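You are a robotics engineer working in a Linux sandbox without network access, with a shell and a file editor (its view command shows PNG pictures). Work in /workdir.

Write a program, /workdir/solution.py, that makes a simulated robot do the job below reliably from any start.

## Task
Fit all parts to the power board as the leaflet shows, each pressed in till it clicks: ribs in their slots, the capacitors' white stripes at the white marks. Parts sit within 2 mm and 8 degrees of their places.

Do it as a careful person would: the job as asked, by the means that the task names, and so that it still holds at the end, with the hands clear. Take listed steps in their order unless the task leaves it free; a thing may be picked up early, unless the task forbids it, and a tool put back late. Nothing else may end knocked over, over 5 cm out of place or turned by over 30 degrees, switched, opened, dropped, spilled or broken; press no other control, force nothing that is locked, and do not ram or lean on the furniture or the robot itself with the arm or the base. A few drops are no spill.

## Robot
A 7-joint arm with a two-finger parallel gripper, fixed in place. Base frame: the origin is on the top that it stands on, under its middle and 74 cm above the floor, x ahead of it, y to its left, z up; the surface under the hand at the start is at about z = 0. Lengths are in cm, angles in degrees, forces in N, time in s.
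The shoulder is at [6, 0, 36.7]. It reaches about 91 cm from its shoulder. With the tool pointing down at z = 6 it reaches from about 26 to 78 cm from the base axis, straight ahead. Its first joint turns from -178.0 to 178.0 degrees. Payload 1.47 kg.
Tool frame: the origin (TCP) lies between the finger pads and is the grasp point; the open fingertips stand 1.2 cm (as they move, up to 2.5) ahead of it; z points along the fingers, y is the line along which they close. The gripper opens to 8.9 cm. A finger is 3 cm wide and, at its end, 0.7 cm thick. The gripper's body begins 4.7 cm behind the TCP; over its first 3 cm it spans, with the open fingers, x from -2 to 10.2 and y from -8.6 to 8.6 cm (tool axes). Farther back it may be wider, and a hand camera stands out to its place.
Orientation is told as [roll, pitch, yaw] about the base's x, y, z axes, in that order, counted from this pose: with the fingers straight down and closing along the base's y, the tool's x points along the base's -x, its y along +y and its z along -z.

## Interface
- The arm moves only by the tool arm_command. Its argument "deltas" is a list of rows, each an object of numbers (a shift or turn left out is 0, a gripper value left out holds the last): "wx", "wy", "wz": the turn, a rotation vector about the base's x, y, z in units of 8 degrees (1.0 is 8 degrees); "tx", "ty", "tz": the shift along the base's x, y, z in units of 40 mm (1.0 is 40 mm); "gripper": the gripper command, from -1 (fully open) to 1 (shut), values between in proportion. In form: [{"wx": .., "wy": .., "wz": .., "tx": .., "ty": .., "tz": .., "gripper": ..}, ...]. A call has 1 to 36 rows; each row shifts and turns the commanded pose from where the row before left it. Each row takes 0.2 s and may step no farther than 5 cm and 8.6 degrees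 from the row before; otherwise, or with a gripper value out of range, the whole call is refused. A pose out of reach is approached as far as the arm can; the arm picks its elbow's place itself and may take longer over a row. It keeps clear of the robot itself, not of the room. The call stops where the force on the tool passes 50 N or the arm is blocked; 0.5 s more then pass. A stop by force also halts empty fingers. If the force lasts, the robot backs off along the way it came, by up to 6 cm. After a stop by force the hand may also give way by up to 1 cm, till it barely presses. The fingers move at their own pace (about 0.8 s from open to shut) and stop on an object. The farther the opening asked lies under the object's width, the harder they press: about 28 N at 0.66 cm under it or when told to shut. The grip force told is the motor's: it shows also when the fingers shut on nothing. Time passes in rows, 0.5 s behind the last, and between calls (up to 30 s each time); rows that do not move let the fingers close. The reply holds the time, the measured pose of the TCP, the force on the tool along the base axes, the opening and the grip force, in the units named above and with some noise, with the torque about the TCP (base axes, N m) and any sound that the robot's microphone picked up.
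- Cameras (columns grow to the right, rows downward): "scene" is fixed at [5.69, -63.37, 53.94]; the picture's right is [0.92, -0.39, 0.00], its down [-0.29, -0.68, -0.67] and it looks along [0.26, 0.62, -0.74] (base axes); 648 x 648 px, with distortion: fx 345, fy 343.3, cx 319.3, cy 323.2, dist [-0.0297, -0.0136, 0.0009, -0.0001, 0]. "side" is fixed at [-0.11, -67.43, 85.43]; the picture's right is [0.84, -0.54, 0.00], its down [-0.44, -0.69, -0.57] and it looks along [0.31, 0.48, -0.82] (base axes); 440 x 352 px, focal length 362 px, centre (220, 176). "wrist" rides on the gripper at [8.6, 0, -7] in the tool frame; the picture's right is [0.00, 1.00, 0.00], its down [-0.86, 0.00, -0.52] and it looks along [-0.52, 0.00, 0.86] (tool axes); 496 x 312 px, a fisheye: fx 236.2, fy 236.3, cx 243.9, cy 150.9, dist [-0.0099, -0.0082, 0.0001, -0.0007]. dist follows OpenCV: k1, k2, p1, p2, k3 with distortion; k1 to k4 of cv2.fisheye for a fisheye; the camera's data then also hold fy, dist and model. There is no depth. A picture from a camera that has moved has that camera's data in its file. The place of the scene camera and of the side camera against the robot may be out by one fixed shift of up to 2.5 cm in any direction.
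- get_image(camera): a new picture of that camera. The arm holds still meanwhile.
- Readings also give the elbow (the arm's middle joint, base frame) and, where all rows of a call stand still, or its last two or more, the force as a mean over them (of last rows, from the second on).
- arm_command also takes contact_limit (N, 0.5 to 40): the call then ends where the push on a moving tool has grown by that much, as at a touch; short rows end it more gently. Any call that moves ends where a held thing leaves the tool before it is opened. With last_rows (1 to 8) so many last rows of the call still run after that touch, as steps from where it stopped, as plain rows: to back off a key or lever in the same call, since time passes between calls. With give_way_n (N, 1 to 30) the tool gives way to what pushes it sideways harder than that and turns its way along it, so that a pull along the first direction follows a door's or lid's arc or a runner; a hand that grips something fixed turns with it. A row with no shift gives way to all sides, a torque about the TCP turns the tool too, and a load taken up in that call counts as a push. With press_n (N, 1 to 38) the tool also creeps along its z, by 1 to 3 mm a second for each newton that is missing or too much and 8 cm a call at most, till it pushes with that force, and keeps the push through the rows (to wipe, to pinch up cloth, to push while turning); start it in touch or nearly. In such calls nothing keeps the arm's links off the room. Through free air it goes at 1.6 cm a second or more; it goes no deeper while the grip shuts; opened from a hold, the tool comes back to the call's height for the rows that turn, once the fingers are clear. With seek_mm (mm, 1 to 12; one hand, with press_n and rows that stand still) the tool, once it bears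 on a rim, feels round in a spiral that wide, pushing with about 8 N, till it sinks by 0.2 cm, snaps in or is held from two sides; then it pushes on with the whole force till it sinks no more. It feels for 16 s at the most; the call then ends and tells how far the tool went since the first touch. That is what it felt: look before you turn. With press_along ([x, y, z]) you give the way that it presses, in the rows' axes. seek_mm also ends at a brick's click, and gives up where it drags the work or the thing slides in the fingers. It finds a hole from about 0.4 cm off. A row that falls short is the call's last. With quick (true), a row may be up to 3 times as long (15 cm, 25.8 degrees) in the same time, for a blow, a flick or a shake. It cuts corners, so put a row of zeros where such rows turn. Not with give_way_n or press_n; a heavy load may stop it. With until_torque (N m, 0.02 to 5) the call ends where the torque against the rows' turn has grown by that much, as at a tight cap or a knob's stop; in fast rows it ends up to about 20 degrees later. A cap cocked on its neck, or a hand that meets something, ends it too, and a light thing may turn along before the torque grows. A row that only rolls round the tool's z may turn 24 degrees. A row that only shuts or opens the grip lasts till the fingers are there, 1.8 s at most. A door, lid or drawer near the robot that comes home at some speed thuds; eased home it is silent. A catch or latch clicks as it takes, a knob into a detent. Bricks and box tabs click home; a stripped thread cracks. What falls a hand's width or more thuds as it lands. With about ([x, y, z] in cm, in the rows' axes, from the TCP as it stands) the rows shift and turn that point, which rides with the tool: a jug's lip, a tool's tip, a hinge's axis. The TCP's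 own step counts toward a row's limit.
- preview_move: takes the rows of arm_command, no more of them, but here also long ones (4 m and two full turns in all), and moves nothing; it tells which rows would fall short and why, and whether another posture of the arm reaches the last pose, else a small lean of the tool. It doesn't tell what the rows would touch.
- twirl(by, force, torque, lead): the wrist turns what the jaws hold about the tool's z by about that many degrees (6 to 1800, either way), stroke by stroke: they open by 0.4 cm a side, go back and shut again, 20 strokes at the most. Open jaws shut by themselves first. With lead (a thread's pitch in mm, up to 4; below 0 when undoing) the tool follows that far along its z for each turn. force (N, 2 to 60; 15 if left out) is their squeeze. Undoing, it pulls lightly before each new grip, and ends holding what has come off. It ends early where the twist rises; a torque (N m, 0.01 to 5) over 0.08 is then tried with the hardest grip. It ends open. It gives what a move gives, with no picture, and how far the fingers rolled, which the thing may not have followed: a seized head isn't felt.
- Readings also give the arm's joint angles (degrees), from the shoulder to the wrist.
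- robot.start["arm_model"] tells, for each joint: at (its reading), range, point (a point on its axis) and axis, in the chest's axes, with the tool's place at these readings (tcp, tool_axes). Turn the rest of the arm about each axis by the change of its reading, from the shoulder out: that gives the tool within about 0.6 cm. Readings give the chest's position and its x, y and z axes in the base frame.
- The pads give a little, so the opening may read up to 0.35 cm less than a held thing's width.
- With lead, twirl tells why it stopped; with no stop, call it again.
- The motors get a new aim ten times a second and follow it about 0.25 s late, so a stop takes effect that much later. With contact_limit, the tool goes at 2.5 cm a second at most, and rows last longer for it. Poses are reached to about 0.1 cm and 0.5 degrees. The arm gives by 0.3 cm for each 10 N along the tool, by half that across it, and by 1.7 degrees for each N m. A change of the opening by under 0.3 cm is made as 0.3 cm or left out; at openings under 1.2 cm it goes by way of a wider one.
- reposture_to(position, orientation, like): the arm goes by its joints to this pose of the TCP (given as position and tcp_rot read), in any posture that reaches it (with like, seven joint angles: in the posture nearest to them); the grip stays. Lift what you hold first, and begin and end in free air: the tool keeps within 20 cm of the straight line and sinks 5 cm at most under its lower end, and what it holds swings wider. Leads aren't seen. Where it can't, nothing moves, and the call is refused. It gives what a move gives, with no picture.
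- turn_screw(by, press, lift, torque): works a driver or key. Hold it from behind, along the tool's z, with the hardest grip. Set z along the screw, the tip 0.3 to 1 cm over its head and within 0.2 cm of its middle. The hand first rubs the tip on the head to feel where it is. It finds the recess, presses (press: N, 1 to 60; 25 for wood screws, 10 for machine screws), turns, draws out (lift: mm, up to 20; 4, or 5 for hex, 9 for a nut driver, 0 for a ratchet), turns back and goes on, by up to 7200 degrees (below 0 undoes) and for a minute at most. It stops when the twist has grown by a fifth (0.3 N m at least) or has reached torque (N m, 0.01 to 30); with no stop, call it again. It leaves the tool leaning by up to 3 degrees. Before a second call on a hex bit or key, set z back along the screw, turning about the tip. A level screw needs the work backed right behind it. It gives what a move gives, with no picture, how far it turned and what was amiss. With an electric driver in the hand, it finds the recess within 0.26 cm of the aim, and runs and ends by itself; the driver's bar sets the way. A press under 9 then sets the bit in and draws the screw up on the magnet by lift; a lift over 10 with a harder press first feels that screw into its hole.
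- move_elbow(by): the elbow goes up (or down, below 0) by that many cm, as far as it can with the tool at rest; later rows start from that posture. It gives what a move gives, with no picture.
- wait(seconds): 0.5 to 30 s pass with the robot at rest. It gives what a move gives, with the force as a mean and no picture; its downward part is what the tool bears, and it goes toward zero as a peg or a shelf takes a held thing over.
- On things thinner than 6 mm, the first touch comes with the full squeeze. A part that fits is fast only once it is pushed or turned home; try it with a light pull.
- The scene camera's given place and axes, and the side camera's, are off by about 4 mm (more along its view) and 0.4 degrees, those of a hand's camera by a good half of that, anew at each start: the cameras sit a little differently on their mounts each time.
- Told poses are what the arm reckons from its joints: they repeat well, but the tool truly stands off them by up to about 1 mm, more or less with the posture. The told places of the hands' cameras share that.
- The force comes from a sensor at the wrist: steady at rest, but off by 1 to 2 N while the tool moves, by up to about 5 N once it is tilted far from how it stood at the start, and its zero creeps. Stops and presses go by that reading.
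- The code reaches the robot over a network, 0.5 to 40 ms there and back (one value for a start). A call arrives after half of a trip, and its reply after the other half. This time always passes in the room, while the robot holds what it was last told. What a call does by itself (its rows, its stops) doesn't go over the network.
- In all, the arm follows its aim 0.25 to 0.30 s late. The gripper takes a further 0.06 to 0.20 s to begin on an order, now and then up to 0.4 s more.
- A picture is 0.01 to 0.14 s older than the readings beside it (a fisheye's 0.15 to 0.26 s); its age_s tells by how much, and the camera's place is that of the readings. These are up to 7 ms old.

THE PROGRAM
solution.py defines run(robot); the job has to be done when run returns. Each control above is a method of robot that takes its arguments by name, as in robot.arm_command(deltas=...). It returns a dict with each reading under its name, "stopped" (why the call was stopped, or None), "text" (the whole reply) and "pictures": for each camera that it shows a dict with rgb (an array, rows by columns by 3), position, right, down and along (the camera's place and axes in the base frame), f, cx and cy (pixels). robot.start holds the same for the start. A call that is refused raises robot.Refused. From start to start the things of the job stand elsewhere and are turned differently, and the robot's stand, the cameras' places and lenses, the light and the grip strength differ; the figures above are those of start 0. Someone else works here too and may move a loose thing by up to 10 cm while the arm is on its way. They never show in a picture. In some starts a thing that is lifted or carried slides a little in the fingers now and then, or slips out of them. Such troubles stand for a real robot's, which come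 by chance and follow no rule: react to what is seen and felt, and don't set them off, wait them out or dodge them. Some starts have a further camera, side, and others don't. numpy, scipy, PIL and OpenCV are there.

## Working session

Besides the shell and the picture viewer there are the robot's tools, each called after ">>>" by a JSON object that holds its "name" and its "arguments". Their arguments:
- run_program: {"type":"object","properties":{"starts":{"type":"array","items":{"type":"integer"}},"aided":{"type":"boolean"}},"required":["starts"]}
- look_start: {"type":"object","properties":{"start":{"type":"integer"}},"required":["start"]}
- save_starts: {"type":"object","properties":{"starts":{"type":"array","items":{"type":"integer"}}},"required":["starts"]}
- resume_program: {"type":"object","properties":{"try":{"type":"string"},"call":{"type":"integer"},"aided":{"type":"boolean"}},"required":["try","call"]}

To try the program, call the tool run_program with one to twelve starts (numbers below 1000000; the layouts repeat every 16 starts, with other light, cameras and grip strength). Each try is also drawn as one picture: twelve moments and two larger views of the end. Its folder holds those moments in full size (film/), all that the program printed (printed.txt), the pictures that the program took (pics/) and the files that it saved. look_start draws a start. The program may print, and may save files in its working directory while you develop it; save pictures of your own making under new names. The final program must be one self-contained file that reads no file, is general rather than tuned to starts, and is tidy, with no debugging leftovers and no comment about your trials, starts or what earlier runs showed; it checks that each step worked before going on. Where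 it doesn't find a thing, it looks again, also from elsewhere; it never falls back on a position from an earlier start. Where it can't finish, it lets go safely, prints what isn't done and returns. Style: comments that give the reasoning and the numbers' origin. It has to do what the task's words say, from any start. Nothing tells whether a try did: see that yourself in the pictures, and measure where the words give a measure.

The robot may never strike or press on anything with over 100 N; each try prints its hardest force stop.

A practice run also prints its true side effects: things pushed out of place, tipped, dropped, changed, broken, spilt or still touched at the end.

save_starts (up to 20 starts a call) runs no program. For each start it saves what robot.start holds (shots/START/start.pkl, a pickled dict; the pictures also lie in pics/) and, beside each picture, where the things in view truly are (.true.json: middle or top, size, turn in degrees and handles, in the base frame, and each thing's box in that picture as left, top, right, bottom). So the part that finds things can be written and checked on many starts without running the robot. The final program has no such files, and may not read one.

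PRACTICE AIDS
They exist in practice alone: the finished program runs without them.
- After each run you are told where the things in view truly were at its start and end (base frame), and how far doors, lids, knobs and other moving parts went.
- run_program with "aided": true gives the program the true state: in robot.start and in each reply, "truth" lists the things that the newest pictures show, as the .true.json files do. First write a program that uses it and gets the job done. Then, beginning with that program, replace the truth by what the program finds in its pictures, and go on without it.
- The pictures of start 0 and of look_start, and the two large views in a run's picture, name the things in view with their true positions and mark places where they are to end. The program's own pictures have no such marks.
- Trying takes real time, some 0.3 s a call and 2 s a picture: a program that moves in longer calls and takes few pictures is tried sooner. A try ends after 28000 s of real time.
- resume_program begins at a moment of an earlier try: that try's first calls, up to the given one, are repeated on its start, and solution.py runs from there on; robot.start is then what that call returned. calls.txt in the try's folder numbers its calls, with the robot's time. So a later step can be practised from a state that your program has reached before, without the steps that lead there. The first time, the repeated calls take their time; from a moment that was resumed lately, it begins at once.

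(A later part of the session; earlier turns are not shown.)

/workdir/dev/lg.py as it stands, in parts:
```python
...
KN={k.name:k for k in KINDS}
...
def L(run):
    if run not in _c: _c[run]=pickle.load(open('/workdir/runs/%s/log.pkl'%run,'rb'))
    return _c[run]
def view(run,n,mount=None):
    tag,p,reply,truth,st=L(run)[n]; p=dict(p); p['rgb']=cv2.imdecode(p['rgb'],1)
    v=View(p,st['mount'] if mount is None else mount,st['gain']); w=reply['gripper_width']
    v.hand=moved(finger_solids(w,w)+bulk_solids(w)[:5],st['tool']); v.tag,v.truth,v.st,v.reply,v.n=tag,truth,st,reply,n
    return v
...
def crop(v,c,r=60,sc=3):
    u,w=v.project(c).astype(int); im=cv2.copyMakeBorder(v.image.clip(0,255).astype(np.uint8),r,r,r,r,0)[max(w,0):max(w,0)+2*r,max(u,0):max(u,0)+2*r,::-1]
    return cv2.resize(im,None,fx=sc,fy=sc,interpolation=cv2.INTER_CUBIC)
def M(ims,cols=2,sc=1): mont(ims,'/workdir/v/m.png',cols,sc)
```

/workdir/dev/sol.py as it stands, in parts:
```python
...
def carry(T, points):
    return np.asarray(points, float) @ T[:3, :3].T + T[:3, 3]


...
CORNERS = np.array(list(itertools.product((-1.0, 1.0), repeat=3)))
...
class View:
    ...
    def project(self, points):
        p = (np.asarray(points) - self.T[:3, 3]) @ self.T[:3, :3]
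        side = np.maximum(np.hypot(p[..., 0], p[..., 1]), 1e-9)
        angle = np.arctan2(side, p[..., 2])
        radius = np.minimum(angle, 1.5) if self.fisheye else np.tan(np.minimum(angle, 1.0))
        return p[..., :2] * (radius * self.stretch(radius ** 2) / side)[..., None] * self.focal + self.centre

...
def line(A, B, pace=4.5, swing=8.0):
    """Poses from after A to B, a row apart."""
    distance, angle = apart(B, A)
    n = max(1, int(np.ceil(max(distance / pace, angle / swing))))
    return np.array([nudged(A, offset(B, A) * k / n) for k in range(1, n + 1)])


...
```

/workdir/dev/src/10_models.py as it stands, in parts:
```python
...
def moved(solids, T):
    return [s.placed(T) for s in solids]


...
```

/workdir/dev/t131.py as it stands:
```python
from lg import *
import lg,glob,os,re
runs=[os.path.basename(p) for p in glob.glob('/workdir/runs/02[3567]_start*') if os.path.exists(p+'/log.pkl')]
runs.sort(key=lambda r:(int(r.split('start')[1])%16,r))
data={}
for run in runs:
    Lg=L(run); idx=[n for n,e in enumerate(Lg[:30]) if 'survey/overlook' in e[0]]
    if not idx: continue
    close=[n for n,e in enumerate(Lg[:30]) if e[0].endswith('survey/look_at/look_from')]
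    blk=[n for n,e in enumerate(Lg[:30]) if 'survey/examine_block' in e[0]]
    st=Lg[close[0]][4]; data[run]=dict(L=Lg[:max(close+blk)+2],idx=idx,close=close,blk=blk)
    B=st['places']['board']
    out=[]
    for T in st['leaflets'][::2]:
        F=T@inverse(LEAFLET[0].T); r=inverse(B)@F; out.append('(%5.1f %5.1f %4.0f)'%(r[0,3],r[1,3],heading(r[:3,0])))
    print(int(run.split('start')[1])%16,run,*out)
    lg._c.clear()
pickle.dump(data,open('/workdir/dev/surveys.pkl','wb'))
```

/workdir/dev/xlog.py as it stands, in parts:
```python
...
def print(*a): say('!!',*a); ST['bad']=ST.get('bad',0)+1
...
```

>>> {"name": "run_program", "arguments": {"starts": [88,89,90,91,92,93,94,95,96,98,99,102], "aided": false}}

```text
start 88: the program ran to its end; ended at 2456 s after 1563 calls; force stops 0; side effects: none; picture: runs/028_start88/film.png
truly, at the start (base frame, cm): capacitor middle [73.6, 19.1, 1.5], turned -173.0 degrees; capacitor middle [81.2, 6.5, 1.5], turned 100.0 degrees; capacitor middle [65.9, -1.2, 1.5], turned -46.0 degrees; capacitor middle [65.6, 29.0, 1.5], turned -23.0 degrees; ring choke middle [32.3, 2.5, 0.9], turned 99.0 degrees; relay middle [42.8, 12.9, 1.3], turned -24.0 degrees; relay middle [39.2, 26.1, 1.3], turned -140.0 degrees; control card middle [25.7, -20.3, 3.2], turned -132.0 degrees; driver card middle [30.0, -15.6, 3.2], turned -132.0 degrees; orange fuse middle [26.7, -12.6, 2.6], turned -132.0 degrees; orange fuse middle [19.4, -14.7, 2.6], turned -132.0 degrees; yellow fuse middle [22.4, -17.4, 2.6], turned -132.0 degrees; orange fuse middle [23.7, -9.9, 2.6], turned -132.0 degrees; short terminal block middle [36.6, -21.9, 0.8], turned -141.0 degrees; long terminal block middle [58.2, -6.1, 0.8], turned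 -25.0 degrees
truly, at the end (base frame, cm): capacitor middle [55.9, 0.9, 4.9], turned -134.0 degrees; capacitor middle [47.0, -8.0, 4.9], turned -135.0 degrees; capacitor middle [50.0, -5.0, 4.9], turned -135.0 degrees; capacitor middle [52.9, -2.0, 4.9], turned -132.0 degrees; ring choke middle [43.3, -11.7, 4.8], turned 45.0 degrees; relay middle [52.2, 4.1, 4.3], turned -136.0 degrees; relay middle [49.1, 1.0, 4.3], turned -135.0 degrees; control card middle [44.9, -3.1, 4.7], turned -135.0 degrees; driver card middle [40.3, -7.8, 4.7], turned -135.0 degrees; orange fuse middle [50.2, 6.6, 4.1], turned 45.0 degrees; orange fuse middle [49.0, 27.1, 1.7], turned -30.0 degrees; yellow fuse middle [46.9, 3.1, 4.2], turned 44.0 degrees; orange fuse middle [48.4, 8.5, 4.1], turned -135.0 degrees; short terminal block middle [41.4, -0.7, 3.9], turned -135.0 degrees; long terminal block middle [37.3, -4.8, 3.9], turned -135.0 degrees; power board leaflet middle [62.0, -20.5, 13.3], turned -135.0 degrees
END fitted 14 troubles 17 sim 2456 real 2391

start 89: the program ran to its end; ended at 1531 s after 1005 calls; force stops 0; side effects: none; picture: runs/028_start89/film.png
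truly, at the start (base frame, cm): capacitor middle [32.1, 66.6, 1.5], turned 57.0 degrees; capacitor middle [39.0, 54.8, 3.4], turned -145.0 degrees; capacitor middle [35.0, 46.2, 1.5], turned -90.0 degrees; capacitor middle [25.4, 69.7, 1.5], turned -100.0 degrees; ring choke middle [22.3, 28.9, 0.9], turned 89.0 degrees; relay middle [12.8, 57.0, 1.3], turned -53.0 degrees; relay middle [19.4, 39.2, 1.3], turned -68.0 degrees; control card middle [37.6, 4.7, 3.2], turned -97.0 degrees; driver card middle [38.4, 11.0, 3.2], turned -97.0 degrees; orange fuse middle [34.0, 11.6, 2.6], turned -97.0 degrees; orange fuse middle [29.2, 5.7, 2.6], turned -97.0 degrees; yellow fuse middle [33.2, 5.2, 2.6], turned -97.0 degrees; orange fuse middle [30.0, 12.1, 2.6], turned -97.0 degrees; short terminal block middle [22.5, 19.5, 0.8], turned -173.0 degrees; long terminal block middle [41.2, -5.6, 0.8], turned -28.0 degrees; kitting block middle [32.8, 54.8, 1.3], turned -90.0 degrees
truly, at the end (base frame, cm): capacitor middle [38.8, 36.0, 4.9], turned -89.0 degrees; capacitor middle [38.9, 40.2, 4.9], turned -90.0 degrees; capacitor middle [38.9, 27.6, 4.9], turned -90.0 degrees; capacitor middle [38.9, 31.8, 4.9], turned -90.0 degrees; ring choke middle [38.9, 22.4, 4.8], turned -90.0 degrees; relay middle [34.0, 39.8, 4.3], turned -91.0 degrees; relay middle [34.0, 35.4, 4.3], turned -90.0 degrees; control card middle [34.0, 29.6, 4.7], turned -90.0 degrees; driver card middle [34.0, 23.0, 4.7], turned -90.0 degrees; orange fuse middle [30.9, 40.2, 4.1], turned 90.0 degrees; orange fuse middle [28.2, 35.4, 4.1], turned -90.0 degrees; yellow fuse middle [30.9, 35.4, 4.1], turned 90.0 degrees; orange fuse middle [28.2, 40.2, 4.1], turned 90.0 degrees; short terminal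 block middle [29.8, 28.8, 3.9], turned -90.0 degrees; long terminal block middle [29.8, 23.0, 3.9], turned -90.0 degrees; power board leaflet middle [55.2, 30.3, 13.3], turned -86.0 degrees
END fitted 15 troubles 2 sim 1531 real 1639

start 90: the program ran to its end; ended at 1717 s after 1085 calls; force stops 0; side effects: none; picture: runs/028_start90/film.png
truly, at the start (base frame, cm): capacitor middle [81.7, 16.4, 1.5], turned 94.0 degrees; capacitor middle [72.7, 17.6, 1.9], turned -6.0 degrees; capacitor middle [70.7, 13.7, 1.5], turned 19.0 degrees; capacitor middle [79.4, 35.3, 1.5], turned -138.0 degrees; ring choke middle [58.6, 20.7, 1.7], turned 24.0 degrees; relay middle [44.7, 32.4, 1.3], turned 83.0 degrees; relay middle [46.5, 23.3, 1.3], turned -166.0 degrees; control card middle [30.0, -10.8, 3.2], turned -128.0 degrees; driver card middle [33.9, -5.7, 3.2], turned -128.0 degrees; orange fuse middle [30.4, -3.0, 2.6], turned -128.0 degrees; orange fuse middle [23.3, -5.6, 2.6], turned -128.0 degrees; yellow fuse middle [26.5, -8.1, 2.6], turned -128.0 degrees; orange fuse middle [27.2, -0.5, 2.6], turned -128.0 degrees; short terminal block middle [38.1, 19.1, 0.8], turned 29.0 degrees; long terminal block middle [33.3, 6.3, 1.1], turned 122.0 degrees; kitting block middle [26.8, -4.3, 1.4], turned -128.0 degrees
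truly, at the end (base frame, cm): capacitor middle [53.5, 5.6, 4.9], turned -135.0 degrees; capacitor middle [59.4, 11.5, 4.9], turned -136.0 degrees; capacitor middle [56.5, 8.5, 4.9], turned -134.0 degrees; capacitor middle [50.5, 2.6, 4.9], turned -136.0 degrees; ring choke middle [46.9, -1.1, 4.8], turned -135.0 degrees; relay middle [55.7, 14.7, 4.3], turned -136.0 degrees; relay middle [52.6, 11.6, 4.3], turned -135.0 degrees; control card middle [48.5, 7.5, 4.7], turned -135.0 degrees; driver card middle [43.9, 2.8, 4.7], turned -135.0 degrees; orange fuse middle [53.8, 17.2, 4.1], turned 46.0 degrees; orange fuse middle [48.5, 15.7, 4.1], turned -135.0 degrees; yellow fuse middle [50.4, 13.8, 4.1], turned -135.0 degrees; orange fuse middle [51.9, 19.1, 4.1], turned 46.0 degrees; short terminal block middle [45.0, 9.9, 3.9], turned -135.0 degrees; long terminal block middle [40.9, 5.8, 3.9], turned -135.0 degrees; power board leaflet middle [66.6, -8.6, 13.3], turned -135.0 degrees
END fitted 15 troubles 5 sim 1717 real 1762

start 91: the program ran to its end; ended at 2169 s after 1486 calls; force stops 0; side effects: none; picture: runs/028_start91/film.png
truly, at the start (base frame, cm): capacitor middle [76.4, -37.1, 1.5], turned -64.0 degrees; capacitor middle [63.2, -27.4, 3.4], turned 134.0 degrees; capacitor middle [58.6, -44.6, 1.5], turned -178.0 degrees; capacitor middle [75.1, -23.4, 1.5], turned -10.0 degrees; ring choke middle [65.8, -40.1, 0.9], turned 166.0 degrees; relay middle [50.3, -19.1, 1.3], turned -158.0 degrees; relay middle [47.7, -44.2, 1.6], turned -124.0 degrees; control card middle [11.4, -26.6, 3.2], turned 164.0 degrees; driver card middle [17.5, -28.4, 3.2], turned 164.0 degrees; orange fuse middle [18.7, -24.1, 2.6],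 turned 164.0 degrees; orange fuse middle [13.7, -18.5, 2.6], turned 164.0 degrees; yellow fuse middle [12.6, -22.4, 2.6], turned 164.0 degrees; orange fuse middle [19.9, -20.3, 2.6], turned 164.0 degrees; short terminal block middle [43.7, -15.7, 0.8], turned -162.0 degrees; long terminal block middle [29.6, -11.5, 0.8], turned 23.0 degrees; kitting block middle [62.2, -21.3, 1.3], turned -171.0 degrees
truly, at the end (base frame, cm): capacitor middle [37.6, -38.8, 5.0], turned -180.0 degrees; capacitor middle [50.2, -38.9, 4.9], turned -180.0 degrees; capacitor middle [41.8, -38.9, 4.9], turned 180.0 degrees; capacitor middle [46.0, -38.9, 4.9], turned 180.0 degrees; ring choke middle [32.4, -38.9, 4.8], turned 0.0 degrees; relay middle [49.8, -34.1, 4.3], turned -180.0 degrees; relay middle [45.4, -34.0, 4.3], turned -180.0 degrees; control card middle [39.6, -34.0, 4.7], turned 180.0 degrees; driver card middle [33.0, -34.0, 4.7], turned 180.0 degrees; orange fuse middle [50.2, -30.9, 4.2], turned 0.0 degrees; orange fuse middle [50.2, -28.2, 4.1], turned 1.0 degrees; yellow fuse middle [45.4, -30.9, 4.1], turned -180.0 degrees; orange fuse middle [45.4, -28.2, 4.1], turned -180.0 degrees; short terminal block middle [38.8, -29.8, 3.9], turned 180.0 degrees; long terminal block middle [33.0, -29.8, 3.9], turned 180.0 degrees; power board leaflet middle [41.0, -58.2, 13.3], turned 180.0 degrees
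END fitted 15 troubles 10 sim 2169 real 2143

start 92: the program ran to its end; ended at 1451 s after 976 calls; force stops 0; side effects: none; picture: runs/028_start92/film.png
truly, at the start (base frame, cm): capacitor middle [15.1, 56.3, 1.5], turned 73.0 degrees; capacitor middle [23.6, 45.2, 1.5], turned 41.0 degrees; capacitor middle [22.8, 37.6, 2.1], turned 49.0 degrees; capacitor middle [14.1, 30.2, 3.4], turned -20.0 degrees; ring choke middle [25.8, 14.8, 0.9], turned -171.0 degrees; relay middle [34.4, 21.2, 1.3], turned -179.0 degrees; relay middle [23.9, 31.2, 1.7], turned -21.0 degrees; control card middle [64.6, 32.5, 3.2], turned 4.0 degrees; driver card middle [58.2, 32.1, 3.2], turned 4.0 degrees; orange fuse middle [58.5, 27.6, 2.6], turned 4.0 degrees; orange fuse middle [65.2, 24.1, 2.6], turned 4.0 degrees; yellow fuse middle [64.9, 28.1, 2.6], turned 4.0 degrees; orange fuse middle [58.8, 23.6, 2.6], turned 4.0 degrees; short terminal block middle [57.0, 15.6, 1.4], turned 175.0 degrees; long terminal block middle [72.8, 27.0, 0.8], turned 105.0 degrees; kitting block middle [61.9, 25.8, 1.4], turned 4.0 degrees
truly, at the end (base frame, cm): capacitor middle [34.0, 38.9, 4.9], turned -1.0 degrees; capacitor middle [38.2, 38.9, 4.9], turned 0.0 degrees; capacitor middle [42.4, 38.9, 4.9], turned 0.0 degrees; capacitor middle [29.8, 38.9, 4.9], turned -1.0 degrees; ring choke middle [47.6, 38.9, 4.8], turned 180.0 degrees; relay middle [30.2, 34.0, 4.3], turned 0.0 degrees; relay middle [34.6, 34.0, 4.3], turned 0.0 degrees; control card middle [40.4, 34.0, 4.7], turned 0.0 degrees; driver card middle [47.0, 34.0, 4.7], turned 0.0 degrees; orange fuse middle [34.6, 28.2, 4.1], turned 0.0 degrees; orange fuse middle [29.8, 28.2, 4.1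], turned 0.0 degrees; yellow fuse middle [34.6, 30.9, 4.1], turned 0.0 degrees; orange fuse middle [29.8, 30.9, 4.1], turned 0.0 degrees; short terminal block middle [41.2, 29.8, 3.9], turned 0.0 degrees; long terminal block middle [47.0, 29.8, 3.9], turned 0.0 degrees; power board leaflet middle [46.4, 55.0, 13.3], turned 2.0 degrees
END fitted 15 troubles 4 sim 1451 real 1597

start 93: the program ran to its end; ended at 1784 s after 1131 calls; force stops 0; side effects: none; picture: runs/028_start93/film.png
truly, at the start (base frame, cm): capacitor middle [61.0, -32.1, 3.4], turned -162.0 degrees; capacitor middle [63.0, -44.3, 1.5], turned -101.0 degrees; capacitor middle [50.8, -39.5, 1.5], turned -132.0 degrees; capacitor middle [61.3, -25.9, 3.4], turned 148.0 degrees; ring choke middle [71.0, -36.3, 0.9], turned -88.0 degrees; relay middle [71.6, -9.0, 1.3], turned 11.0 degrees; relay middle [76.4, -16.0, 1.3], turned 108.0 degrees; control card middle [5.2, -36.4, 3.2], turned -175.0 degrees; driver card middle [11.6, -35.9, 3.2], turned -175.0 degrees; orange fuse middle [11.2, -31.5, 2.6], turned -175.0 degrees; orange fuse middle [4.5, -28.0, 2.6], turned -175.0 degrees; yellow fuse middle [4.8, -32.0, 2.6], turned -175.0 degrees; orange fuse middle [10.8, -27.5, 2.6], turned -175.0 degrees; short terminal block middle [32.0, -14.5, 0.8], turned 42.0 degrees; long terminal block middle [16.1, -7.9, 0.8], turned -103.0 degrees; kitting block middle [57.1, -25.7, 1.3], turned 178.0 degrees
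truly, at the end (base frame, cm): capacitor middle [41.0, -33.9, 4.9], turned 179.0 degrees; capacitor middle [32.6, -33.9, 4.9], turned 179.0 degrees; capacitor middle [36.8, -33.9, 4.9], turned -180.0 degrees; capacitor middle [45.2, -33.9, 4.9], turned 179.0 degrees; ring choke middle [27.4, -33.9, 4.8], turned 0.0 degrees; relay middle [44.8, -29.1, 4.3], turned -180.0 degrees; relay middle [40.4, -29.1, 4.4], turned -180.0 degrees; control card middle [34.6, -29.0, 4.7], turned -180.0 degrees; driver card middle [28.0, -29.0, 4.7], turned -180.0 degrees; orange fuse middle [45.2, -25.9, 4.1], turned 0.0 degrees; orange fuse middle [45.2, -23.2, 4.1], turned -180.0 degrees; yellow fuse middle [40.4, -25.9, 4.1], turned -180.0 degrees; orange fuse middle [40.4, -23.2, 4.1], turned 0.0 degrees; short terminal block middle [33.8, -24.8, 3.9], turned 180.0 degrees; long terminal block middle [28.0, -24.8, 3.9], turned 180.0 degrees; power board leaflet middle [36.0, -53.2, 13.3], turned 180.0 degrees
END fitted 15 troubles 3 sim 1784 real 1874

start 94: the program ran to its end; ended at 1626 s after 1066 calls; force stops 0; side effects: none; picture: runs/028_start94/film.png
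truly, at the start (base frame, cm): capacitor middle [59.0, -57.6, 1.5], turned -27.0 degrees; capacitor middle [57.9, -51.0, 1.5], turned -86.0 degrees; capacitor middle [51.5, -42.0, 1.5], turned 178.0 degrees; capacitor middle [72.7, -20.4, 1.5], turned -10.0 degrees; ring choke middle [31.2, -24.0, 0.9], turned -74.0 degrees; relay middle [60.2, -13.4, 1.3], turned 39.0 degrees; relay middle [54.1, -10.3, 1.3], turned 154.0 degrees; control card middle [11.8, -33.1, 3.2], turned 179.0 degrees; driver card middle [18.2, -33.3, 3.2], turned 179.0 degrees; orange fuse middle [18.3, -28.8, 2.6], turned 179.0 degrees; orange fuse middle [12.0, -24.7, 2.6], turned 179.0 degrees; yellow fuse middle [11.9, -28.7, 2.6], turned 179.0 degrees; orange fuse middle [18.4, -24.9, 2.6], turned 179.0 degrees; short terminal block middle [28.0, -16.0, 0.8], turned -173.0 degrees; long terminal block middle [17.1, -37.6, 1.3], turned 154.0 degrees; power board leaflet middle [30.4, -57.4, 13.3], turned -177.0 degrees
truly, at the end (base frame, cm): capacitor middle [32.6, -38.9, 4.9], turned -179.0 degrees; capacitor middle [45.2, -38.9, 4.9], turned 179.0 degrees; capacitor middle [36.8, -38.9, 4.9], turned 180.0 degrees; capacitor middle [41.0, -38.9, 4.9], turned -180.0 degrees; ring choke middle [27.4, -38.9, 4.8], turned 1.0 degrees; relay middle [40.4, -34.0, 4.3], turned 180.0 degrees; relay middle [44.8, -34.0, 4.3], turned 180.0 degrees; control card middle [34.6, -34.0, 4.7], turned 180.0 degrees; driver card middle [28.0, -34.0, 4.7], turned -180.0 degrees; orange fuse middle [45.2, -30.9, 4.1], turned 0.0 degrees; orange fuse middle [40.4, -28.2, 4.1], turned 0.0 degrees; yellow fuse middle [40.4, -30.9, 4.1], turned 0.0 degrees; orange fuse middle [45.2, -28.2, 4.1],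 turned 0.0 degrees; short terminal block middle [33.8, -29.8, 3.9], turned 180.0 degrees; long terminal block middle [28.0, -29.8, 3.9], turned 180.0 degrees; power board leaflet middle [30.4, -57.4, 13.3], turned -177.0 degrees
END fitted 15 troubles 4 sim 1626 real 1740

start 95: the program ran to its end; ended at 1477 s after 1002 calls; force stops 0; side effects: none; picture: runs/028_start95/film.png
truly, at the start (base frame, cm): capacitor middle [65.8, -52.0, 1.5], turned 67.0 degrees; capacitor middle [59.8, -39.0, 3.4], turned 125.0 degrees; capacitor middle [51.2, -38.6, 1.5], turned 0.0 degrees; capacitor middle [70.5, -28.7, 1.5], turned 169.0 degrees; ring choke middle [30.7, -20.0, 0.9], turned 38.0 degrees; relay middle [47.1, -10.9, 1.3], turned 22.0 degrees; relay middle [47.8, -21.4, 1.3], turned -127.0 degrees; control card middle [5.7, -38.8, 3.2], turned 171.0 degrees; driver card middle [12.0, -39.8, 3.2], turned 171.0 degrees; orange fuse middle [12.7, -35.4, 2.6], turned 171.0 degrees; orange fuse middle [7.0, -30.5, 2.6], turned 171.0 degrees; yellow fuse middle [6.4, -34.4, 2.6], turned 171.0 degrees; orange fuse middle [13.3, -31.4, 2.6], turned 171.0 degrees; short terminal block middle [15.0, -23.9, 1.5], turned 147.0 degrees; long terminal block middle [23.0, -44.1, 1.1], turned -179.0 degrees; kitting block middle [59.8, -32.8, 1.3], turned -180.0 degrees
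truly, at the end (base frame, cm): capacitor middle [32.6, -38.9, 4.9], turned -180.0 degrees; capacitor middle [45.2, -38.9, 4.9], turned 180.0 degrees; capacitor middle [36.8, -38.9, 4.9], turned -179.0 degrees; capacitor middle [41.0, -38.9, 4.9], turned 179.0 degrees; ring choke middle [27.4, -38.9, 4.8], turned 0.0 degrees; relay middle [44.8, -34.0, 4.3], turned -180.0 degrees; relay middle [40.4, -34.0, 4.3], turned -180.0 degrees; control card middle [34.6, -34.0, 4.7], turned 180.0 degrees; driver card middle [28.0, -34.0, 4.7], turned 180.0 degrees; orange fuse middle [45.2, -30.9, 4.1], turned -180.0 degrees; orange fuse middle [40.4, -28.2, 4.1], turned 0.0 degrees; yellow fuse middle [40.4, -30.9, 4.1], turned -180.0 degrees; orange fuse middle [45.2, -28.2, 4.1], turned 0.0 degrees; short terminal block middle [33.8, -29.8, 3.9], turned 180.0 degrees; long terminal block middle [28.0, -29.8, 3.9], turned 180.0 degrees; power board leaflet middle [37.0, -56.8, 13.3], turned -180.0 degrees
END fitted 15 troubles 0 sim 1477 real 1622

start 96: the program ran to its end; ended at 1562 s after 991 calls; force stops 0; side effects: none; picture: runs/028_start96/film.png
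truly, at the start (base frame, cm): capacitor middle [31.8, 11.7, 1.5], turned 72.0 degrees; capacitor middle [45.6, -7.7, 1.5], turned 94.0 degrees; capacitor middle [39.0, -9.4, 3.4], turned -15.0 degrees; capacitor middle [41.2, 4.7, 1.5], turned 167.0 degrees; ring choke middle [53.8, 0.9, 0.9], turned -88.0 degrees; relay middle [12.4, -24.4, 1.3], turned -110.0 degrees; relay middle [27.9, -13.9, 1.8], turned -102.0 degrees; control card middle [26.6, -59.8, 3.2], turned -120.0 degrees; driver card middle [29.8, -54.3, 3.2], turned -120.0 degrees; orange fuse middle [26.0, -52.0, 2.6], turned -120.0 degrees; orange fuse middle [19.3, -55.6, 2.6], turned -120.0 degrees; yellow fuse middle [22.8, -57.6, 2.6], turned -120.0 degrees; orange fuse middle [22.6, -50.0, 2.6], turned -120.0 degrees; short terminal block middle [44.1, -38.3, 1.1], turned 140.0 degrees; long terminal block middle [16.8, -32.1, 0.8], turned 107.0 degrees; kitting block middle [22.6, -53.8, 1.4], turned -120.0 degrees
truly, at the end (base frame, cm): capacitor middle [38.9, -24.0, 4.9], turned -89.0 degrees; capacitor middle [38.9, -32.4, 4.9], turned -90.0 degrees; capacitor middle [38.9, -19.8, 4.9], turned -92.0 degrees; capacitor middle [38.9, -28.2, 4.9], turned -91.0 degrees; ring choke middle [38.9, -37.6, 4.8], turned 90.0 degrees; relay middle [34.1, -20.2, 4.3], turned -90.0 degrees; relay middle [34.0, -24.5, 4.4], turned -90.0 degrees; control card middle [34.1, -30.4, 4.8], turned -90.0 degrees; driver card middle [34.0, -37.0, 4.7], turned -89.0 degrees; orange fuse middle [28.2, -19.8, 4.1], turned 90.0 degrees; orange fuse middle [30.9, -19.8, 4.1], turned 90.0 degrees; yellow fuse middle [30.9, -24.6, 4.1], turned -90.0 degrees; orange fuse middle [28.2, -24.6, 4.1], turned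 -89.0 degrees; short terminal block middle [29.8, -31.2, 3.9], turned -90.0 degrees; long terminal block middle [29.8, -37.0, 3.9], turned -90.0 degrees; power board leaflet middle [58.2, -29.0, 13.3], turned -90.0 degrees
END fitted 15 troubles 2 sim 1562 real 1673

start 98: the program ran to its end; ended at 1828 s after 1206 calls; force stops 0; side effects: none; picture: runs/028_start98/film.png
truly, at the start (base frame, cm): capacitor middle [65.6, -43.0, 1.5], turned 20.0 degrees; capacitor middle [48.6, -51.8, 1.5], turned -178.0 degrees; capacitor middle [48.6, -47.0, 1.5], turned -125.0 degrees; capacitor middle [54.2, -17.5, 1.5], turned 87.0 degrees; ring choke middle [63.4, -51.9, 0.9], turned -81.0 degrees; relay middle [36.1, -24.6, 1.6], turned 81.0 degrees; relay middle [35.5, -15.0, 1.3], turned -170.0 degrees; control card middle [-1.1, -30.2, 3.2], turned 153.0 degrees; driver card middle [4.7, -33.1, 3.2], turned 153.0 degrees; orange fuse middle [6.7, -29.2, 2.6], turned 153.0 degrees; orange fuse middle [2.8, -22.7, 2.6], turned 153.0 degrees; yellow fuse middle [0.9, -26.3, 2.6], turned 153.0 degrees; orange fuse middle [8.5, -25.6, 2.6], turned 153.0 degrees; short terminal block middle [-3.4, -24.9, 1.3], turned -99.0 degrees; long terminal block middle [22.2, -18.5, 0.8], turned -92.0 degrees; power board leaflet middle [20.8, -53.9, 13.3], turned 172.0 degrees
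truly, at the end (base frame, cm): capacitor middle [31.8, -38.9, 4.9], turned -179.0 degrees; capacitor middle [27.6, -38.9, 4.9], turned 180.0 degrees; capacitor middle [40.2, -38.9, 5.0], turned 178.0 degrees; capacitor middle [36.0, -38.9, 4.9], turned 180.0 degrees; ring choke middle [22.4, -38.9, 4.8], turned 0.0 degrees; relay middle [35.4, -34.0, 4.3], turned 180.0 degrees; relay middle [39.8, -34.0, 4.3], turned 180.0 degrees; control card middle [29.6, -34.0, 4.8], turned 180.0 degrees; driver card middle [23.0, -34.0, 4.7], turned 179.0 degrees; orange fuse middle [40.2, -30.9, 4.1], turned 0.0 degrees; orange fuse middle [35.4, -28.2, 4.1], turned 0.0 degrees; yellow fuse middle [35.4, -30.9, 4.1], turned 0.0 degrees; orange fuse middle [40.2, -28.2, 4.1], turned 180.0 degrees; short terminal block middle [28.8, -29.8, 3.9], turned 180.0 degrees; long terminal block middle [23.0, -29.8, 3.9], turned 180.0 degrees; kitting block middle [54.7, -32.7, 1.3], turned 180.0 degrees
END fitted 15 troubles 8 sim 1828 real 1868

start 99: the program ran to its end; ended at 1470 s after 990 calls; force stops 0; side effects: none; picture: runs/028_start99/film.png
truly, at the start (base frame, cm): capacitor middle [30.6, 76.3, 1.5], turned 61.0 degrees; capacitor middle [50.3, 67.6, 1.5], turned -11.0 degrees; capacitor middle [39.7, 62.9, 1.5], turned 93.0 degrees; capacitor middle [19.5, 65.7, 3.4], turned -94.0 degrees; ring choke middle [44.8, 51.5, 0.9], turned -22.0 degrees; relay middle [22.0, 57.6, 3.0], turned 40.0 degrees; relay middle [24.3, 47.6, 1.6], turned 153.0 degrees; control card middle [32.0, 13.7, 3.2], turned -90.0 degrees; driver card middle [32.0, 20.1, 3.2], turned -90.0 degrees; orange fuse middle [27.6, 20.1, 2.6], turned -90.0 degrees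; orange fuse middle [23.6, 13.7, 2.6], turned -90.0 degrees; yellow fuse middle [27.6, 13.7, 2.6], turned -90.0 degrees; orange fuse middle [23.6, 20.1, 2.6], turned -90.0 degrees; short terminal block middle [18.3, 29.2, 0.8], turned -63.0 degrees; long terminal block middle [21.3, 37.6, 0.8], turned -114.0 degrees; kitting block middle [25.5, 16.9, 1.4], turned -90.0 degrees
truly, at the end (base frame, cm): capacitor middle [38.9, 41.8, 4.9], turned -90.0 degrees; capacitor middle [38.9, 37.6, 4.9], turned -90.0 degrees; capacitor middle [38.9, 46.0, 4.9], turned -88.0 degrees; capacitor middle [38.9, 50.2, 4.9], turned -90.0 degrees; ring choke middle [38.9, 32.4, 4.8], turned 90.0 degrees; relay middle [34.0, 49.8, 4.3], turned -90.0 degrees; relay middle [34.0, 45.4, 4.3], turned -90.0 degrees; control card middle [34.0, 39.6, 4.7], turned -90.0 degrees; driver card middle [34.0, 33.0, 4.7], turned -90.0 degrees; orange fuse middle [30.9, 50.2, 4.1], turned 89.0 degrees; orange fuse middle [28.2, 45.4, 4.2], turned 90.0 degrees; yellow fuse middle [30.9, 45.4, 4.1], turned 91.0 degrees; orange fuse middle [28.2, 50.2, 4.1], turned -90.0 degrees; short terminal block middle [29.8, 38.8, 3.9], turned -90.0 degrees; long terminal block middle [29.8, 33.0, 3.9], turned -90.0 degrees; power board leaflet middle [58.2, 41.0, 13.3], turned -90.0 degrees
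END fitted 15 troubles 4 sim 1470 real 1534

start 102: the program ran to its end; ended at 1605 s after 1073 calls; force stops 0; side effects: none; picture: runs/028_start102/film.png
truly, at the start (base frame, cm): capacitor middle [71.7, -44.4, 1.5], turned 17.0 degrees; capacitor middle [66.1, -50.9, 1.5], turned -19.0 degrees; capacitor middle [53.4, -45.5, 1.5], turned -71.0 degrees; capacitor middle [76.5, -32.4, 1.5], turned -45.0 degrees; ring choke middle [54.4, -22.7, 1.5], turned -147.0 degrees; relay middle [65.9, -21.7, 1.6], turned 12.0 degrees; relay middle [44.5, -20.7, 1.3], turned -83.0 degrees; control card middle [10.8, -30.5, 3.2], turned -153.0 degrees; driver card middle [16.5, -27.7, 3.2], turned -153.0 degrees; orange fuse middle [14.5, -23.7, 2.6], turned -153.0 degrees; orange fuse middle [7.0, -23.0, 2.6], turned -153.0 degrees; yellow fuse middle [8.8, -26.6, 2.6], turned -153.0 degrees; orange fuse middle [12.7, -20.1, 2.6], turned -153.0 degrees; short terminal block middle [17.1, -31.3, 1.4], turned 79.0 degrees; long terminal block middle [4.2, -56.7, 0.8], turned -5.0 degrees; kitting block middle [59.8, -32.8, 1.3], turned -180.0 degrees
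truly, at the end (base frame, cm): capacitor middle [41.0, -38.9, 5.0], turned 180.0 degrees; capacitor middle [36.8, -38.9, 4.9], turned 179.0 degrees; capacitor middle [45.2, -38.9, 4.9], turned -180.0 degrees; capacitor middle [32.6, -38.9, 4.9], turned -179.0 degrees; ring choke middle [27.4, -38.9, 4.8], turned 0.0 degrees; relay middle [44.8, -34.0, 4.3], turned 180.0 degrees; relay middle [40.4, -34.1, 4.3], turned -180.0 degrees; control card middle [34.6, -34.0, 4.7], turned -180.0 degrees; driver card middle [28.0, -34.0, 4.7], turned -180.0 degrees; orange fuse middle [45.2, -30.9, 4.2], turned 0.0 degrees; orange fuse middle [40.4, -28.2, 4.1], turned 0.0 degrees; yellow fuse middle [40.4, -30.9, 4.1], turned 0.0 degrees; orange fuse middle [45.2, -28.2, 4.1], turned -180.0 degrees; short terminal block middle [33.8, -29.8, 3.9], turned 180.0 degrees; long terminal block middle [28.0, -29.8, 3.9], turned -180.0 degrees; power board leaflet middle [37.2, -57.1, 13.3], turned -180.0 degrees
END fitted 15 troubles 0 sim 1605 real 1749
```

```bash
cd /workdir; cd dev; sed -e 's/02\[3567\]_start/028_start/' -e "s/surveys.pkl/surveys28.pkl/" t131.py > t131b.py; python3 t131b.py; cd ..; n=$(grep -n "SOCKET 10 " runs/028_start88/log.txt | cut -d: -f1); tail -n +$n runs/028_start88/log.txt | cut -c1-210 | head -120
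```

```text
0 028_start96 ( -0.3  14.4   -0) ( 65.4  12.2    0)
2 028_start98 (  8.6  10.3   -8) ( 65.7  12.3    0)
3 028_start99 ( -0.7  14.6   -1) ( 65.3  12.0   -1)
6 028_start102 ( -1.0  13.4    1) ( 66.3  12.4    1)
8 028_start88 (  1.3  14.9   -1) ( 66.3  12.9    2)
9 028_start89 (  1.3  11.6    4) ( 65.0  12.0   -0)
10 028_start90 ( -0.3  14.4    0) ( 65.7  12.4    1)
11 028_start91 ( -0.3  14.8    0) ( 65.3  12.4   -0)
12 028_start92 (  8.0  11.3    2) ( 66.0  12.2   -0)
13 028_start93 ( -0.7  14.6   -0) ( 65.3  12.3    0)
14 028_start94 (  6.0  13.7    3) ( 65.3  11.7   -1)
15 028_start95 ( -1.3  13.0    0) ( 65.7  11.7   -0)
1318 SOCKET 10 orange fuse real 1503
1318 TAKE orange fuse at [ 27. -13.   3.] cost 4.5 w 2.9 mg 0.60 lean 0->0 board FINAL
1325   hover #124 moved [-0.04  0.01  0.  ] 
1329   took w 2.88 grip 28
1346   hold #125 sh 0.25 e 0.82 tip 7 gain 1.00 d [0.06 0.05 0.  ]  
1346   socket d [0.13 0.02] e 0.65
1352   touch f [-1.  0.  1.] off [ 0.04 -0.01  0.64] 
1353   press f [-2.  1. 12.] off [0.16 0.   0.64] 
1369   seek 3 f [-0. -1.  9.] off [-0.22  0.05  0.33]  it sank and bears again, or
1375     heard: snap
1376   bear  9@0.46 15@0.45 23@0.43 21@0.05 1@0.05 side N 3 drift 0.04 rot 0.8
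1376   let go at [50.28  6.54  3.98] f [1. 0. 0.]
1379 SOCKET 11 orange fuse real 1562
1379 TAKE orange fuse at [ 24. -10.   3.] cost 5.9 w 2.9 mg 0.60 lean 15->15 board FINAL
1386   hover #126 moved [ 0.05 -0.02 -0.  ] 
1390   took w 2.88 grip 28
1403   hold #127 sh 0.24 e 0.67 tip 4 gain 0.97 d [-0.02 -0.01 -0.  ]  
1403   socket d [0.08 0.02] e 0.60
1408   touch f [-1.  0.  0.] off [-0.01 -0.05  1.35] 
1410   press f [-2. -0.  8.] off [-0.01 -0.03  0.54] 
1416     heard: snap
1416   bear  12@0.68 17@0.55 16@0.16 5@0.16 side N 3 drift 0.07 rot 0.6
1416   let go at [48.45  8.31  4.06] f [0. 2. 4.]
1420 SOCKET 12 orange fuse real 1602
1420 TAKE orange fuse at [ 20. -15.   3.] cost 6.5 w 2.9 mg 0.60 lean 15->15 board FINAL
1428   hover #128 moved [-0.01  0.01  0.  ] 
1432   took w 2.88 grip 28
1443    STOP the held thing left the tool; the commanded pose is now the measured one enter/approach/travel/<genexpr>/swing/swing/swing
1443 !! orange fuse: the held thing left the tool; the commanded pose is now the measured one
1443   let go at [ 31.68 -38.12   8.8 ] f [ 1.  2. -0.]
1466 EXAMINE [ 32. -38.   0.] #129-131  []
1484 EXAMINE [ 26. -34.   2.] #132-134 orang  []
1484 TAKE orange fuse at [ 26. -34.   2.] cost 17.7 w 0.1 mg 0.60 lean 60->30 table[46. 22.] lying
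1498   hover #135 moved [0.07 0.03 0.  ] 
1503 !! orange fuse: the grip is 0.81 wide, not 0.10
1520 EXAMINE [ 26. -34.   2.] #136-138 orang  []
1520 TAKE orange fuse at [ 26. -34.   2.] cost 18.6 w 0.1 mg 0.60 lean 30->60 table[46. 22.] lying
1532   hover #139 moved [ 0.03 -0.13  0.  ] 
1538 !! orange fuse: the grip is 0.81 wide, not 0.10
1554 EXAMINE [ 26. -34.   2.] #140-142 orang  []
1554 TAKE orange fuse at [ 26. -34.   2.] cost 19.4 w 0.1 mg 0.60 lean 60->30 table[46. 22.] lying
1574   hover #143 moved [0.08 0.04 0.  ] 
1578 !! orange fuse: the grip is 0.81 wide, not 0.10
1595 EXAMINE [ 26. -34.   2.] #144-146 orang  []
1595 TAKE orange fuse at [ 26. -34.   2.] cost 20.6 w 0.1 mg 0.60 lean 30->60 table[46. 22.] lying
1606   hover #147 moved [ 0.06 -0.13  0.  ] 
1612 !! orange fuse: the grip is 0.81 wide, not 0.10
1628 EXAMINE [ 26. -34.   2.] #148-150 orang  []
1628 TAKE orange fuse at [ 26. -34.   2.] cost 21.3 w 0.1 mg 0.60 lean 60->30 table[46. 22.] lying
1643   hover #151 moved [0.07 0.03 0.  ] 
1648 !! orange fuse: the grip is 0.81 wide, not 0.10
1667 EXAMINE [ 26. -34.   2.] #152-154 orang  []
1667 TAKE orange fuse at [ 26. -34.   2.] cost 22.5 w 0.1 mg 0.60 lean 30->60 table[46. 22.] lying
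1679   hover #155 moved [ 0.04 -0.15  0.  ] 
1684 !! orange fuse: the grip is 0.81 wide, not 0.10
1700 EXAMINE [ 26. -34.   2.] #156-158 orang  []
1700 TAKE orange fuse at [ 26. -34.   2.] cost 23.3 w 0.1 mg 0.60 lean 60->30 table[46. 22.] lying
1716   hover #159 moved [0.06 0.04 0.  ] 
1721 !! orange fuse: the grip is 0.81 wide, not 0.10
1737 EXAMINE [ 26. -34.   2.] #160-162 orang  []
1737 TAKE orange fuse at [ 26. -34.   2.] cost 24.5 w 0.1 mg 0.60 lean 30->60 table[46. 22.] lying
1749   hover #163 moved [ 0.01 -0.1   0.  ] 
1754 !! orange fuse: the grip is 0.81 wide, not 0.10
1771 EXAMINE [ 26. -34.   2.] #164-166 orang  []
1771 TAKE orange fuse at [ 26. -34.   2.] cost 25.3 w 0.1 mg 0.60 lean 60->30 table[46. 22.] lying
1786   hover #167 moved [0.08 0.01 0.  ] 
1791 !! orange fuse: the grip is 0.81 wide, not 0.10
1808 EXAMINE [ 26. -34.   2.] #168-170 orang  []
1808 TAKE orange fuse at [ 26. -34.   2.] cost 25.6 w 0.8 mg 0.60 lean 30->60 table[46. 22.] lying
1820   hover #171 moved [ 0.02 -0.12  0.  ] 
1824   took w 0.81 grip 28
1836   hold #172 sh 0.63 e 0.77 tip 1 gain 0.94 d [0. 0. 0.]  
1840   touch f [-0. -0.  1.] off [-0.05 -0.08 -0.13] 
1840   let go at [45.95 21.42  1.31] f [ 1.  2. -0.]
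1864 EXAMINE [46. 22.  1.] #173-176 orang  []
1864 TAKE orange fuse at [46. 21.  1.] cost 7.8 w 0.8 mg 0.60 lean 45->45 table[49. 27.] up
1875 !! orange fuse: it isn't where it was
1890 EXAMINE [46. 21.  1.] #178-180 orang  []
1890 TAKE orange fuse at [46. 21.  1.] cost 7.8 w 0.8 mg 0.60 lean 45->45 table[49. 27.] up
1903 !! orange fuse: it isn't where it was
1919 EXAMINE [46. 21.  1.] #182-184 orang  []
1919 TAKE orange fuse at [46. 21.  1.] cost 7.8 w 0.8 mg 0.60 lean 45->45 table[49. 27.] up
1932 !! orange fuse: it isn't where it was
1946 EXAMINE [46. 21.  1.] #186-188 orang  []
1946 TAKE orange fuse at [48. 21.  1.] cost 8.2 w 0.8 mg 0.60 lean 60->30 table[49. 27.] up
1956   hover #189 moved [-0.02  0.09  0.  ] 
1960   took w 0.81 grip 28
1973   hold #190 sh 0.38 e 0.85 tip 0 gain 0.98 d [ 0.03  0.1  -0.  ]  
1977   touch f [0. 0. 0.] off [-0.01  0.07 -0.81] no stop
1977   let go at [48.99 27.07  0.89] f [-0.  2. -0.]
1991 EXAMINE [49. 27.  2.] #191-193 orang  []
1991 TAKE orange fuse at [49. 27.  2.] cost 14.1 w 0.8 mg 0.60 lean 30->60 table[49. 27.] lying
2000   hover #194 moved [-0.07 -0.13  0.  ] 
2004   took w 0.81 grip 28
2018   hold #195 sh 0.60 e 0.75 tip 0 gain 0.96 d [0. 0. 0.]  
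2022   touch f [ 0. -0.  1.] off [-0.01  0.05 -0.1 ] 
2022   let go at [48.99 27.05  1.34] f [1. 3. 0.]
2038 EXAMINE [49. 27.  1.] #196-198 orang  []
2038 TAKE orange fuse at [50. 26.  1.] cost 7.6 w 0.8 mg 0.60 lean 60->30 table[49. 27.] up
2051   hover #199 moved [0.01 0.09 0.  ] 
2055   took w 0.81 grip 28
2069   hold #200 sh 0.39 e 0.86 tip 0 gain 1.00 d [ 0.03  0.11 -0.  ]  
2073   touch f [ 0.  0. -0.] off [-0.04  0.04 -0.86] no stop
2073   let go at [48.96 27.04  0.84] f [-0.  2. -1.]
2087 EXAMINE [49. 27.  2.] #201-203 orang  []
2087 TAKE orange fuse at [49. 27.  2.] cost 14.1 w 0.8 mg 0.60 lean 30->60 table[49. 27.] lying
2096   hover #204 moved [-0.08 -0.13  0.  ] 
2100   took w 0.81 grip 28
2114   hold #205 sh 0.61 e 0.77 tip 1 gain 0.95 d [0. 0. 0.]  
2118   touch f [-0.  0.  0.] off [ 0.    0.05 -0.1 ] 
2118   let go at [49.   27.05  1.34] f [ 1.  3. -0.]
2134 EXAMINE [49. 27.  1.] #206-208 orang  []
2134 TAKE orange fuse at [50. 26.  1.] cost 7.6 w 0.8 mg 0.60 lean 60->30 table[49. 27.] up
2148   hover #209 moved [0.02 0.04 0.  ] 
2152   took w 0.81 grip 28
2161    STOP the held thing left the tool; the commanded pose is now the measured one fill/set_down/enter/approach/travel/<genexpr>/swing
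2161 !! orange fuse: the held thing left the tool; the commanded pose is now the measured one
2161   let go at [49.57 25.86  3.36] f [ 1.  2. -0.]
2176 EXAMINE [50. 26.  0.] #210-212 orang  []
2176 TAKE orange fuse at [50. 25.  0.] cost 12.2 w 2.9 mg 0.25 lean 60->30 table[49. 27.] up
```

```bash
cd /workdir/dev; cat > t136.py <<'E'
from lg import *
run='028_start88'
ims=[]
def draw(v,kind,T,r=45,sc=3):
    c=T[:3,3]; im=np.ascontiguousarray(crop(v,c,r,sc)); u0=v.project(c).astype(int)-r
    for s in moved(kind.solids,T):
        P=carry(s.T,CORNERS*s.half); U=(v.project(P)-u0)*sc
        for i in range(8):
            for j in range(i):
                if np.sum(CORNERS[i]!=CORNERS[j])==1: cv2.line(im,tuple(map(int,U[i])),tuple(map(int,U[j])),(255,255,0),1)
    return im
for grp,nxt in(((132,133,134),135),((173,174,175),177),((186,187,188),189),((191,192,193),194),((196,197,198),199),((210,211,212),213)):
    st=L(run)[nxt][4]; p=[p for p in st['parts'] if p[0]=='orange fuse' and p[3] is None][0]; print(nxt,p[1][:3].round(2).tolist(),p[2])
    for n in grp:
        v=view(run,n); ims+= [crop(v,p[1][:3,3],40,3),draw(v,KN[p[0]],p[1],40,3)]
M(ims,6)
E
python3 t136.py; grep -n -A14 "def fuse\|FUSE" src/10_models.py | sed -n 1,50p; n=$(grep -n "^2176 TAKE" ../runs/028_start88/log.txt | cut -d: -f1); tail -n +$n ../runs/028_start88/log.txt | cut -c1-150 | head -24
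```

```text
135 [[-0.12, 0.99, 0.0, 26.15], [0.99, 0.12, 0.0, -34.32], [0.0, 0.0, -1.0, 1.75]] True
177 [[0.0, 0.0, 1.0, 45.92], [-0.0, 1.0, -0.0, 21.22], [-1.0, -0.0, 0.0, 1.47]] True
189 [[0.0, 0.02, -1.0, 47.59], [-0.0, 1.0, 0.02, 21.22], [1.0, 0.0, 0.0, 1.44]] True
194 [[0.49, 0.87, -0.0, 49.09], [0.87, -0.49, 0.0, 27.07], [0.0, -0.0, -1.0, 1.76]] True
199 [[-0.0, -0.69, -0.72, 50.14], [-0.0, -0.72, 0.69, 25.81], [-1.0, 0.0, -0.0, 1.44]] True
213 [[0.83, -0.0, -0.56, 49.9], [0.56, 0.0, 0.83, 24.75], [0.0, -1.0, 0.0, 0.45]] True
148:def fuse_solids(colour):
149-    return [box(1.44, 0.4, (-0.05, 1.7), colour),
150-            *[box((x - 0.4, x + 0.4), 0.04, (-1.7, -0.05), METAL) for x in (-0.8, 0.8)]]
151-
152-
153-def terminal_solids(ways):
154-    """A terminal block has a sunk screw on top and a wire hole in front for each way, 1 apart."""
155-    solids = [box(0.5 * ways + 0.11, 0.62, 1.48, GREEN), box(0.17, (0.62, 0.85), (-1.42, 1.32), GREEN)]
156-    for x in np.arange(ways) - (ways - 1) / 2:
157-        solids += [tube(x, 0, (1.4, 1.51), 0.27, METAL), tube(x, 0, (1.4, 1.49), 0.33, BLACK),
158-                   box((x - 0.29, x + 0.29), (-0.63, -0.5), (0.08, 0.84), BLACK)]
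159-    return solids
160-
161-
162-CAPACITOR = Kind("capacitor", (1.5, 1.5, 2.5), "blue", capacitor_solids(), (1.5, 1.5, 1.33))
--
167:FUSE_20, FUSE_40 = (Kind(name, (1.45, 0.4, 1.7), hue, fuse_solids(colour), (1.45, 0.4, 1.86), twofold=True)
168-                    for name, hue, colour in (("yellow fuse", "yellow", YELLOW), ("orange fuse", "copper", ORANGE)))
169-SHORT, LONG = (Kind(name, (0.5 * ways + 0.12, 0.65, 1.5), "green", terminal_solids(ways),
170-                    (0.5 * ways + 0.12, 0.65, 1.08), rib=0.0)
171-               for name, ways in (("short terminal block", 2), ("long terminal block", 3)))
172-CARDS, TERMINALS = (CONTROL, DRIVER), (SHORT, LONG)
173:KINDS = (CAPACITOR, CHOKE, RELAY, CONTROL, DRIVER, FUSE_20, FUSE_40, SHORT, LONG)
174-HUES = sorted({kind.hue for kind in KINDS}) + ["pure green"]
175-
176-
177-class Socket:
178-    """A socket of the board or a nest of a kitting block; floor is its pose in their frame.
179-
180-    Its walls are 0.2 thick and leave 0.08 of play each side.
181-    """
182-
183-    def __init__(self, kind, floor, colour, fitted=True):
184-        self.kind, self.floor = kind, floor
185-        self.seat = floor @ pose((0, 0, kind.half[2]))      # the pose of a part that is home
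186-        (a, b), z = np.add(kind.foot, 0.08), (0, kind.depth)
187-        if kind is CAPACITOR:
--
226:                 on_board(FUSE_20, -4.4, -3.2, BLACK), on_board(FUSE_40, -9.2, -3.2, BLACK),
227:                 on_board(FUSE_40, -9.2, -5.9, BLACK), on_board(FUSE_40, -4.4, -5.9, BLACK),
228-                 on_board(SHORT, 2.2, -4.4, GREEN), on_board(LONG, 8.0, -4.4, GREEN)])
229-PLATE = box(6.6, 9.2, (0, 0.9), GREY)
230-RING_BLOCK = Fixture("block with the ring nests", [PLATE],
231-                     [*[on_block(CAPACITOR, x, y) for x, y in ((-4.2, 6.2), (0, 6.2), (4.2, 6.2), (-4.2, 0))],
232-                      on_block(CHOKE, 2.15, 0), on_block(RELAY, -2.95, -5.95), on_block(RELAY, 2.95, -5.95, 90)])
233-CARD_BLOCK = Fixture("block with the cards", [PLATE],
234:                     [on_block(DRIVER, -3.2, 6.2), on_block(CONTROL, 3.2, 6.2), on_block(FUSE_20, 3.2, 1.9),
235:                      *[on_block(FUSE_40, x, y) for x, y in ((-3.2, 1.9), (-3.2, -2.2), (3.2, -2.2))],
236-                      on_block(LONG, -3.2, -6.4), on_block(SHORT, 3.2, -6.4)])
2176 TAKE orange fuse at [50. 25.  0.] cost 12.2 w 2.9 mg 0.25 lean 60->30 table[49. 27.] up
2185   hover #213 moved [-0.05  0.16 -0.  ] 
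2190   took w 2.88 grip 28
2203   hold #214 sh 0.17 e 0.87 tip 1 gain 1.00 d [0.14 0.06 0.  ]  
2208   touch f [-0. -0.  1.] off [ 0.02  0.1  -0.56] 
2208   let go at [49.02 27.1   1.14] f [-1.  2.  0.]
2211 !! GIVEN UP the orange fuse can't be fitted
2213 SOCKET 13 short terminal block real 2221
2227 EXAMINE [ 37. -22.   1.] #215-217 short  []
2227 TAKE short terminal block at [ 37. -22.   1.] cost 12.8 w 2.2 mg 0.25 lean 30->60 table[33. 17.] up
2239   hover #218 moved [ 0.05  0.03 -0.  ] 
2243   took w 2.23 grip 28
2258   hold #219 sh 0.31 e 0.80 tip 5 gain 0.89 d [-0.02 -0.01  0.  ]  
2262   touch f [-0. -0.  1.] off [ 0.02 -0.04 -0.03] 
2262   let go at [33.02 16.96  1.47] f [-0.  4.  0.]
2265 TAKE short terminal block at [33. 17.  2.] cost 3.6 w 2.2 mg 0.60 lean 0->0 board FINAL
2272   hover #220 moved [ 0.03 -0.09  0.  ] 
2277   took w 2.23 grip 28
2291   hold #221 sh 0.23 e 0.90 tip 1 gain 1.00 d [ 0.04  0.04 -0.  ]  
2291   socket d [0.   0.04] e 0.53
2295   touch f [-0.  0.  0.] off [ 0.03 -0.04  0.93] 
2297     heard: snap
2297   press f [-2.  1.  8.] off [-0.05  0.03 -0.05] 
2299   let go at [41.36 -0.69  3.85] f [0. 1. 3.]
```

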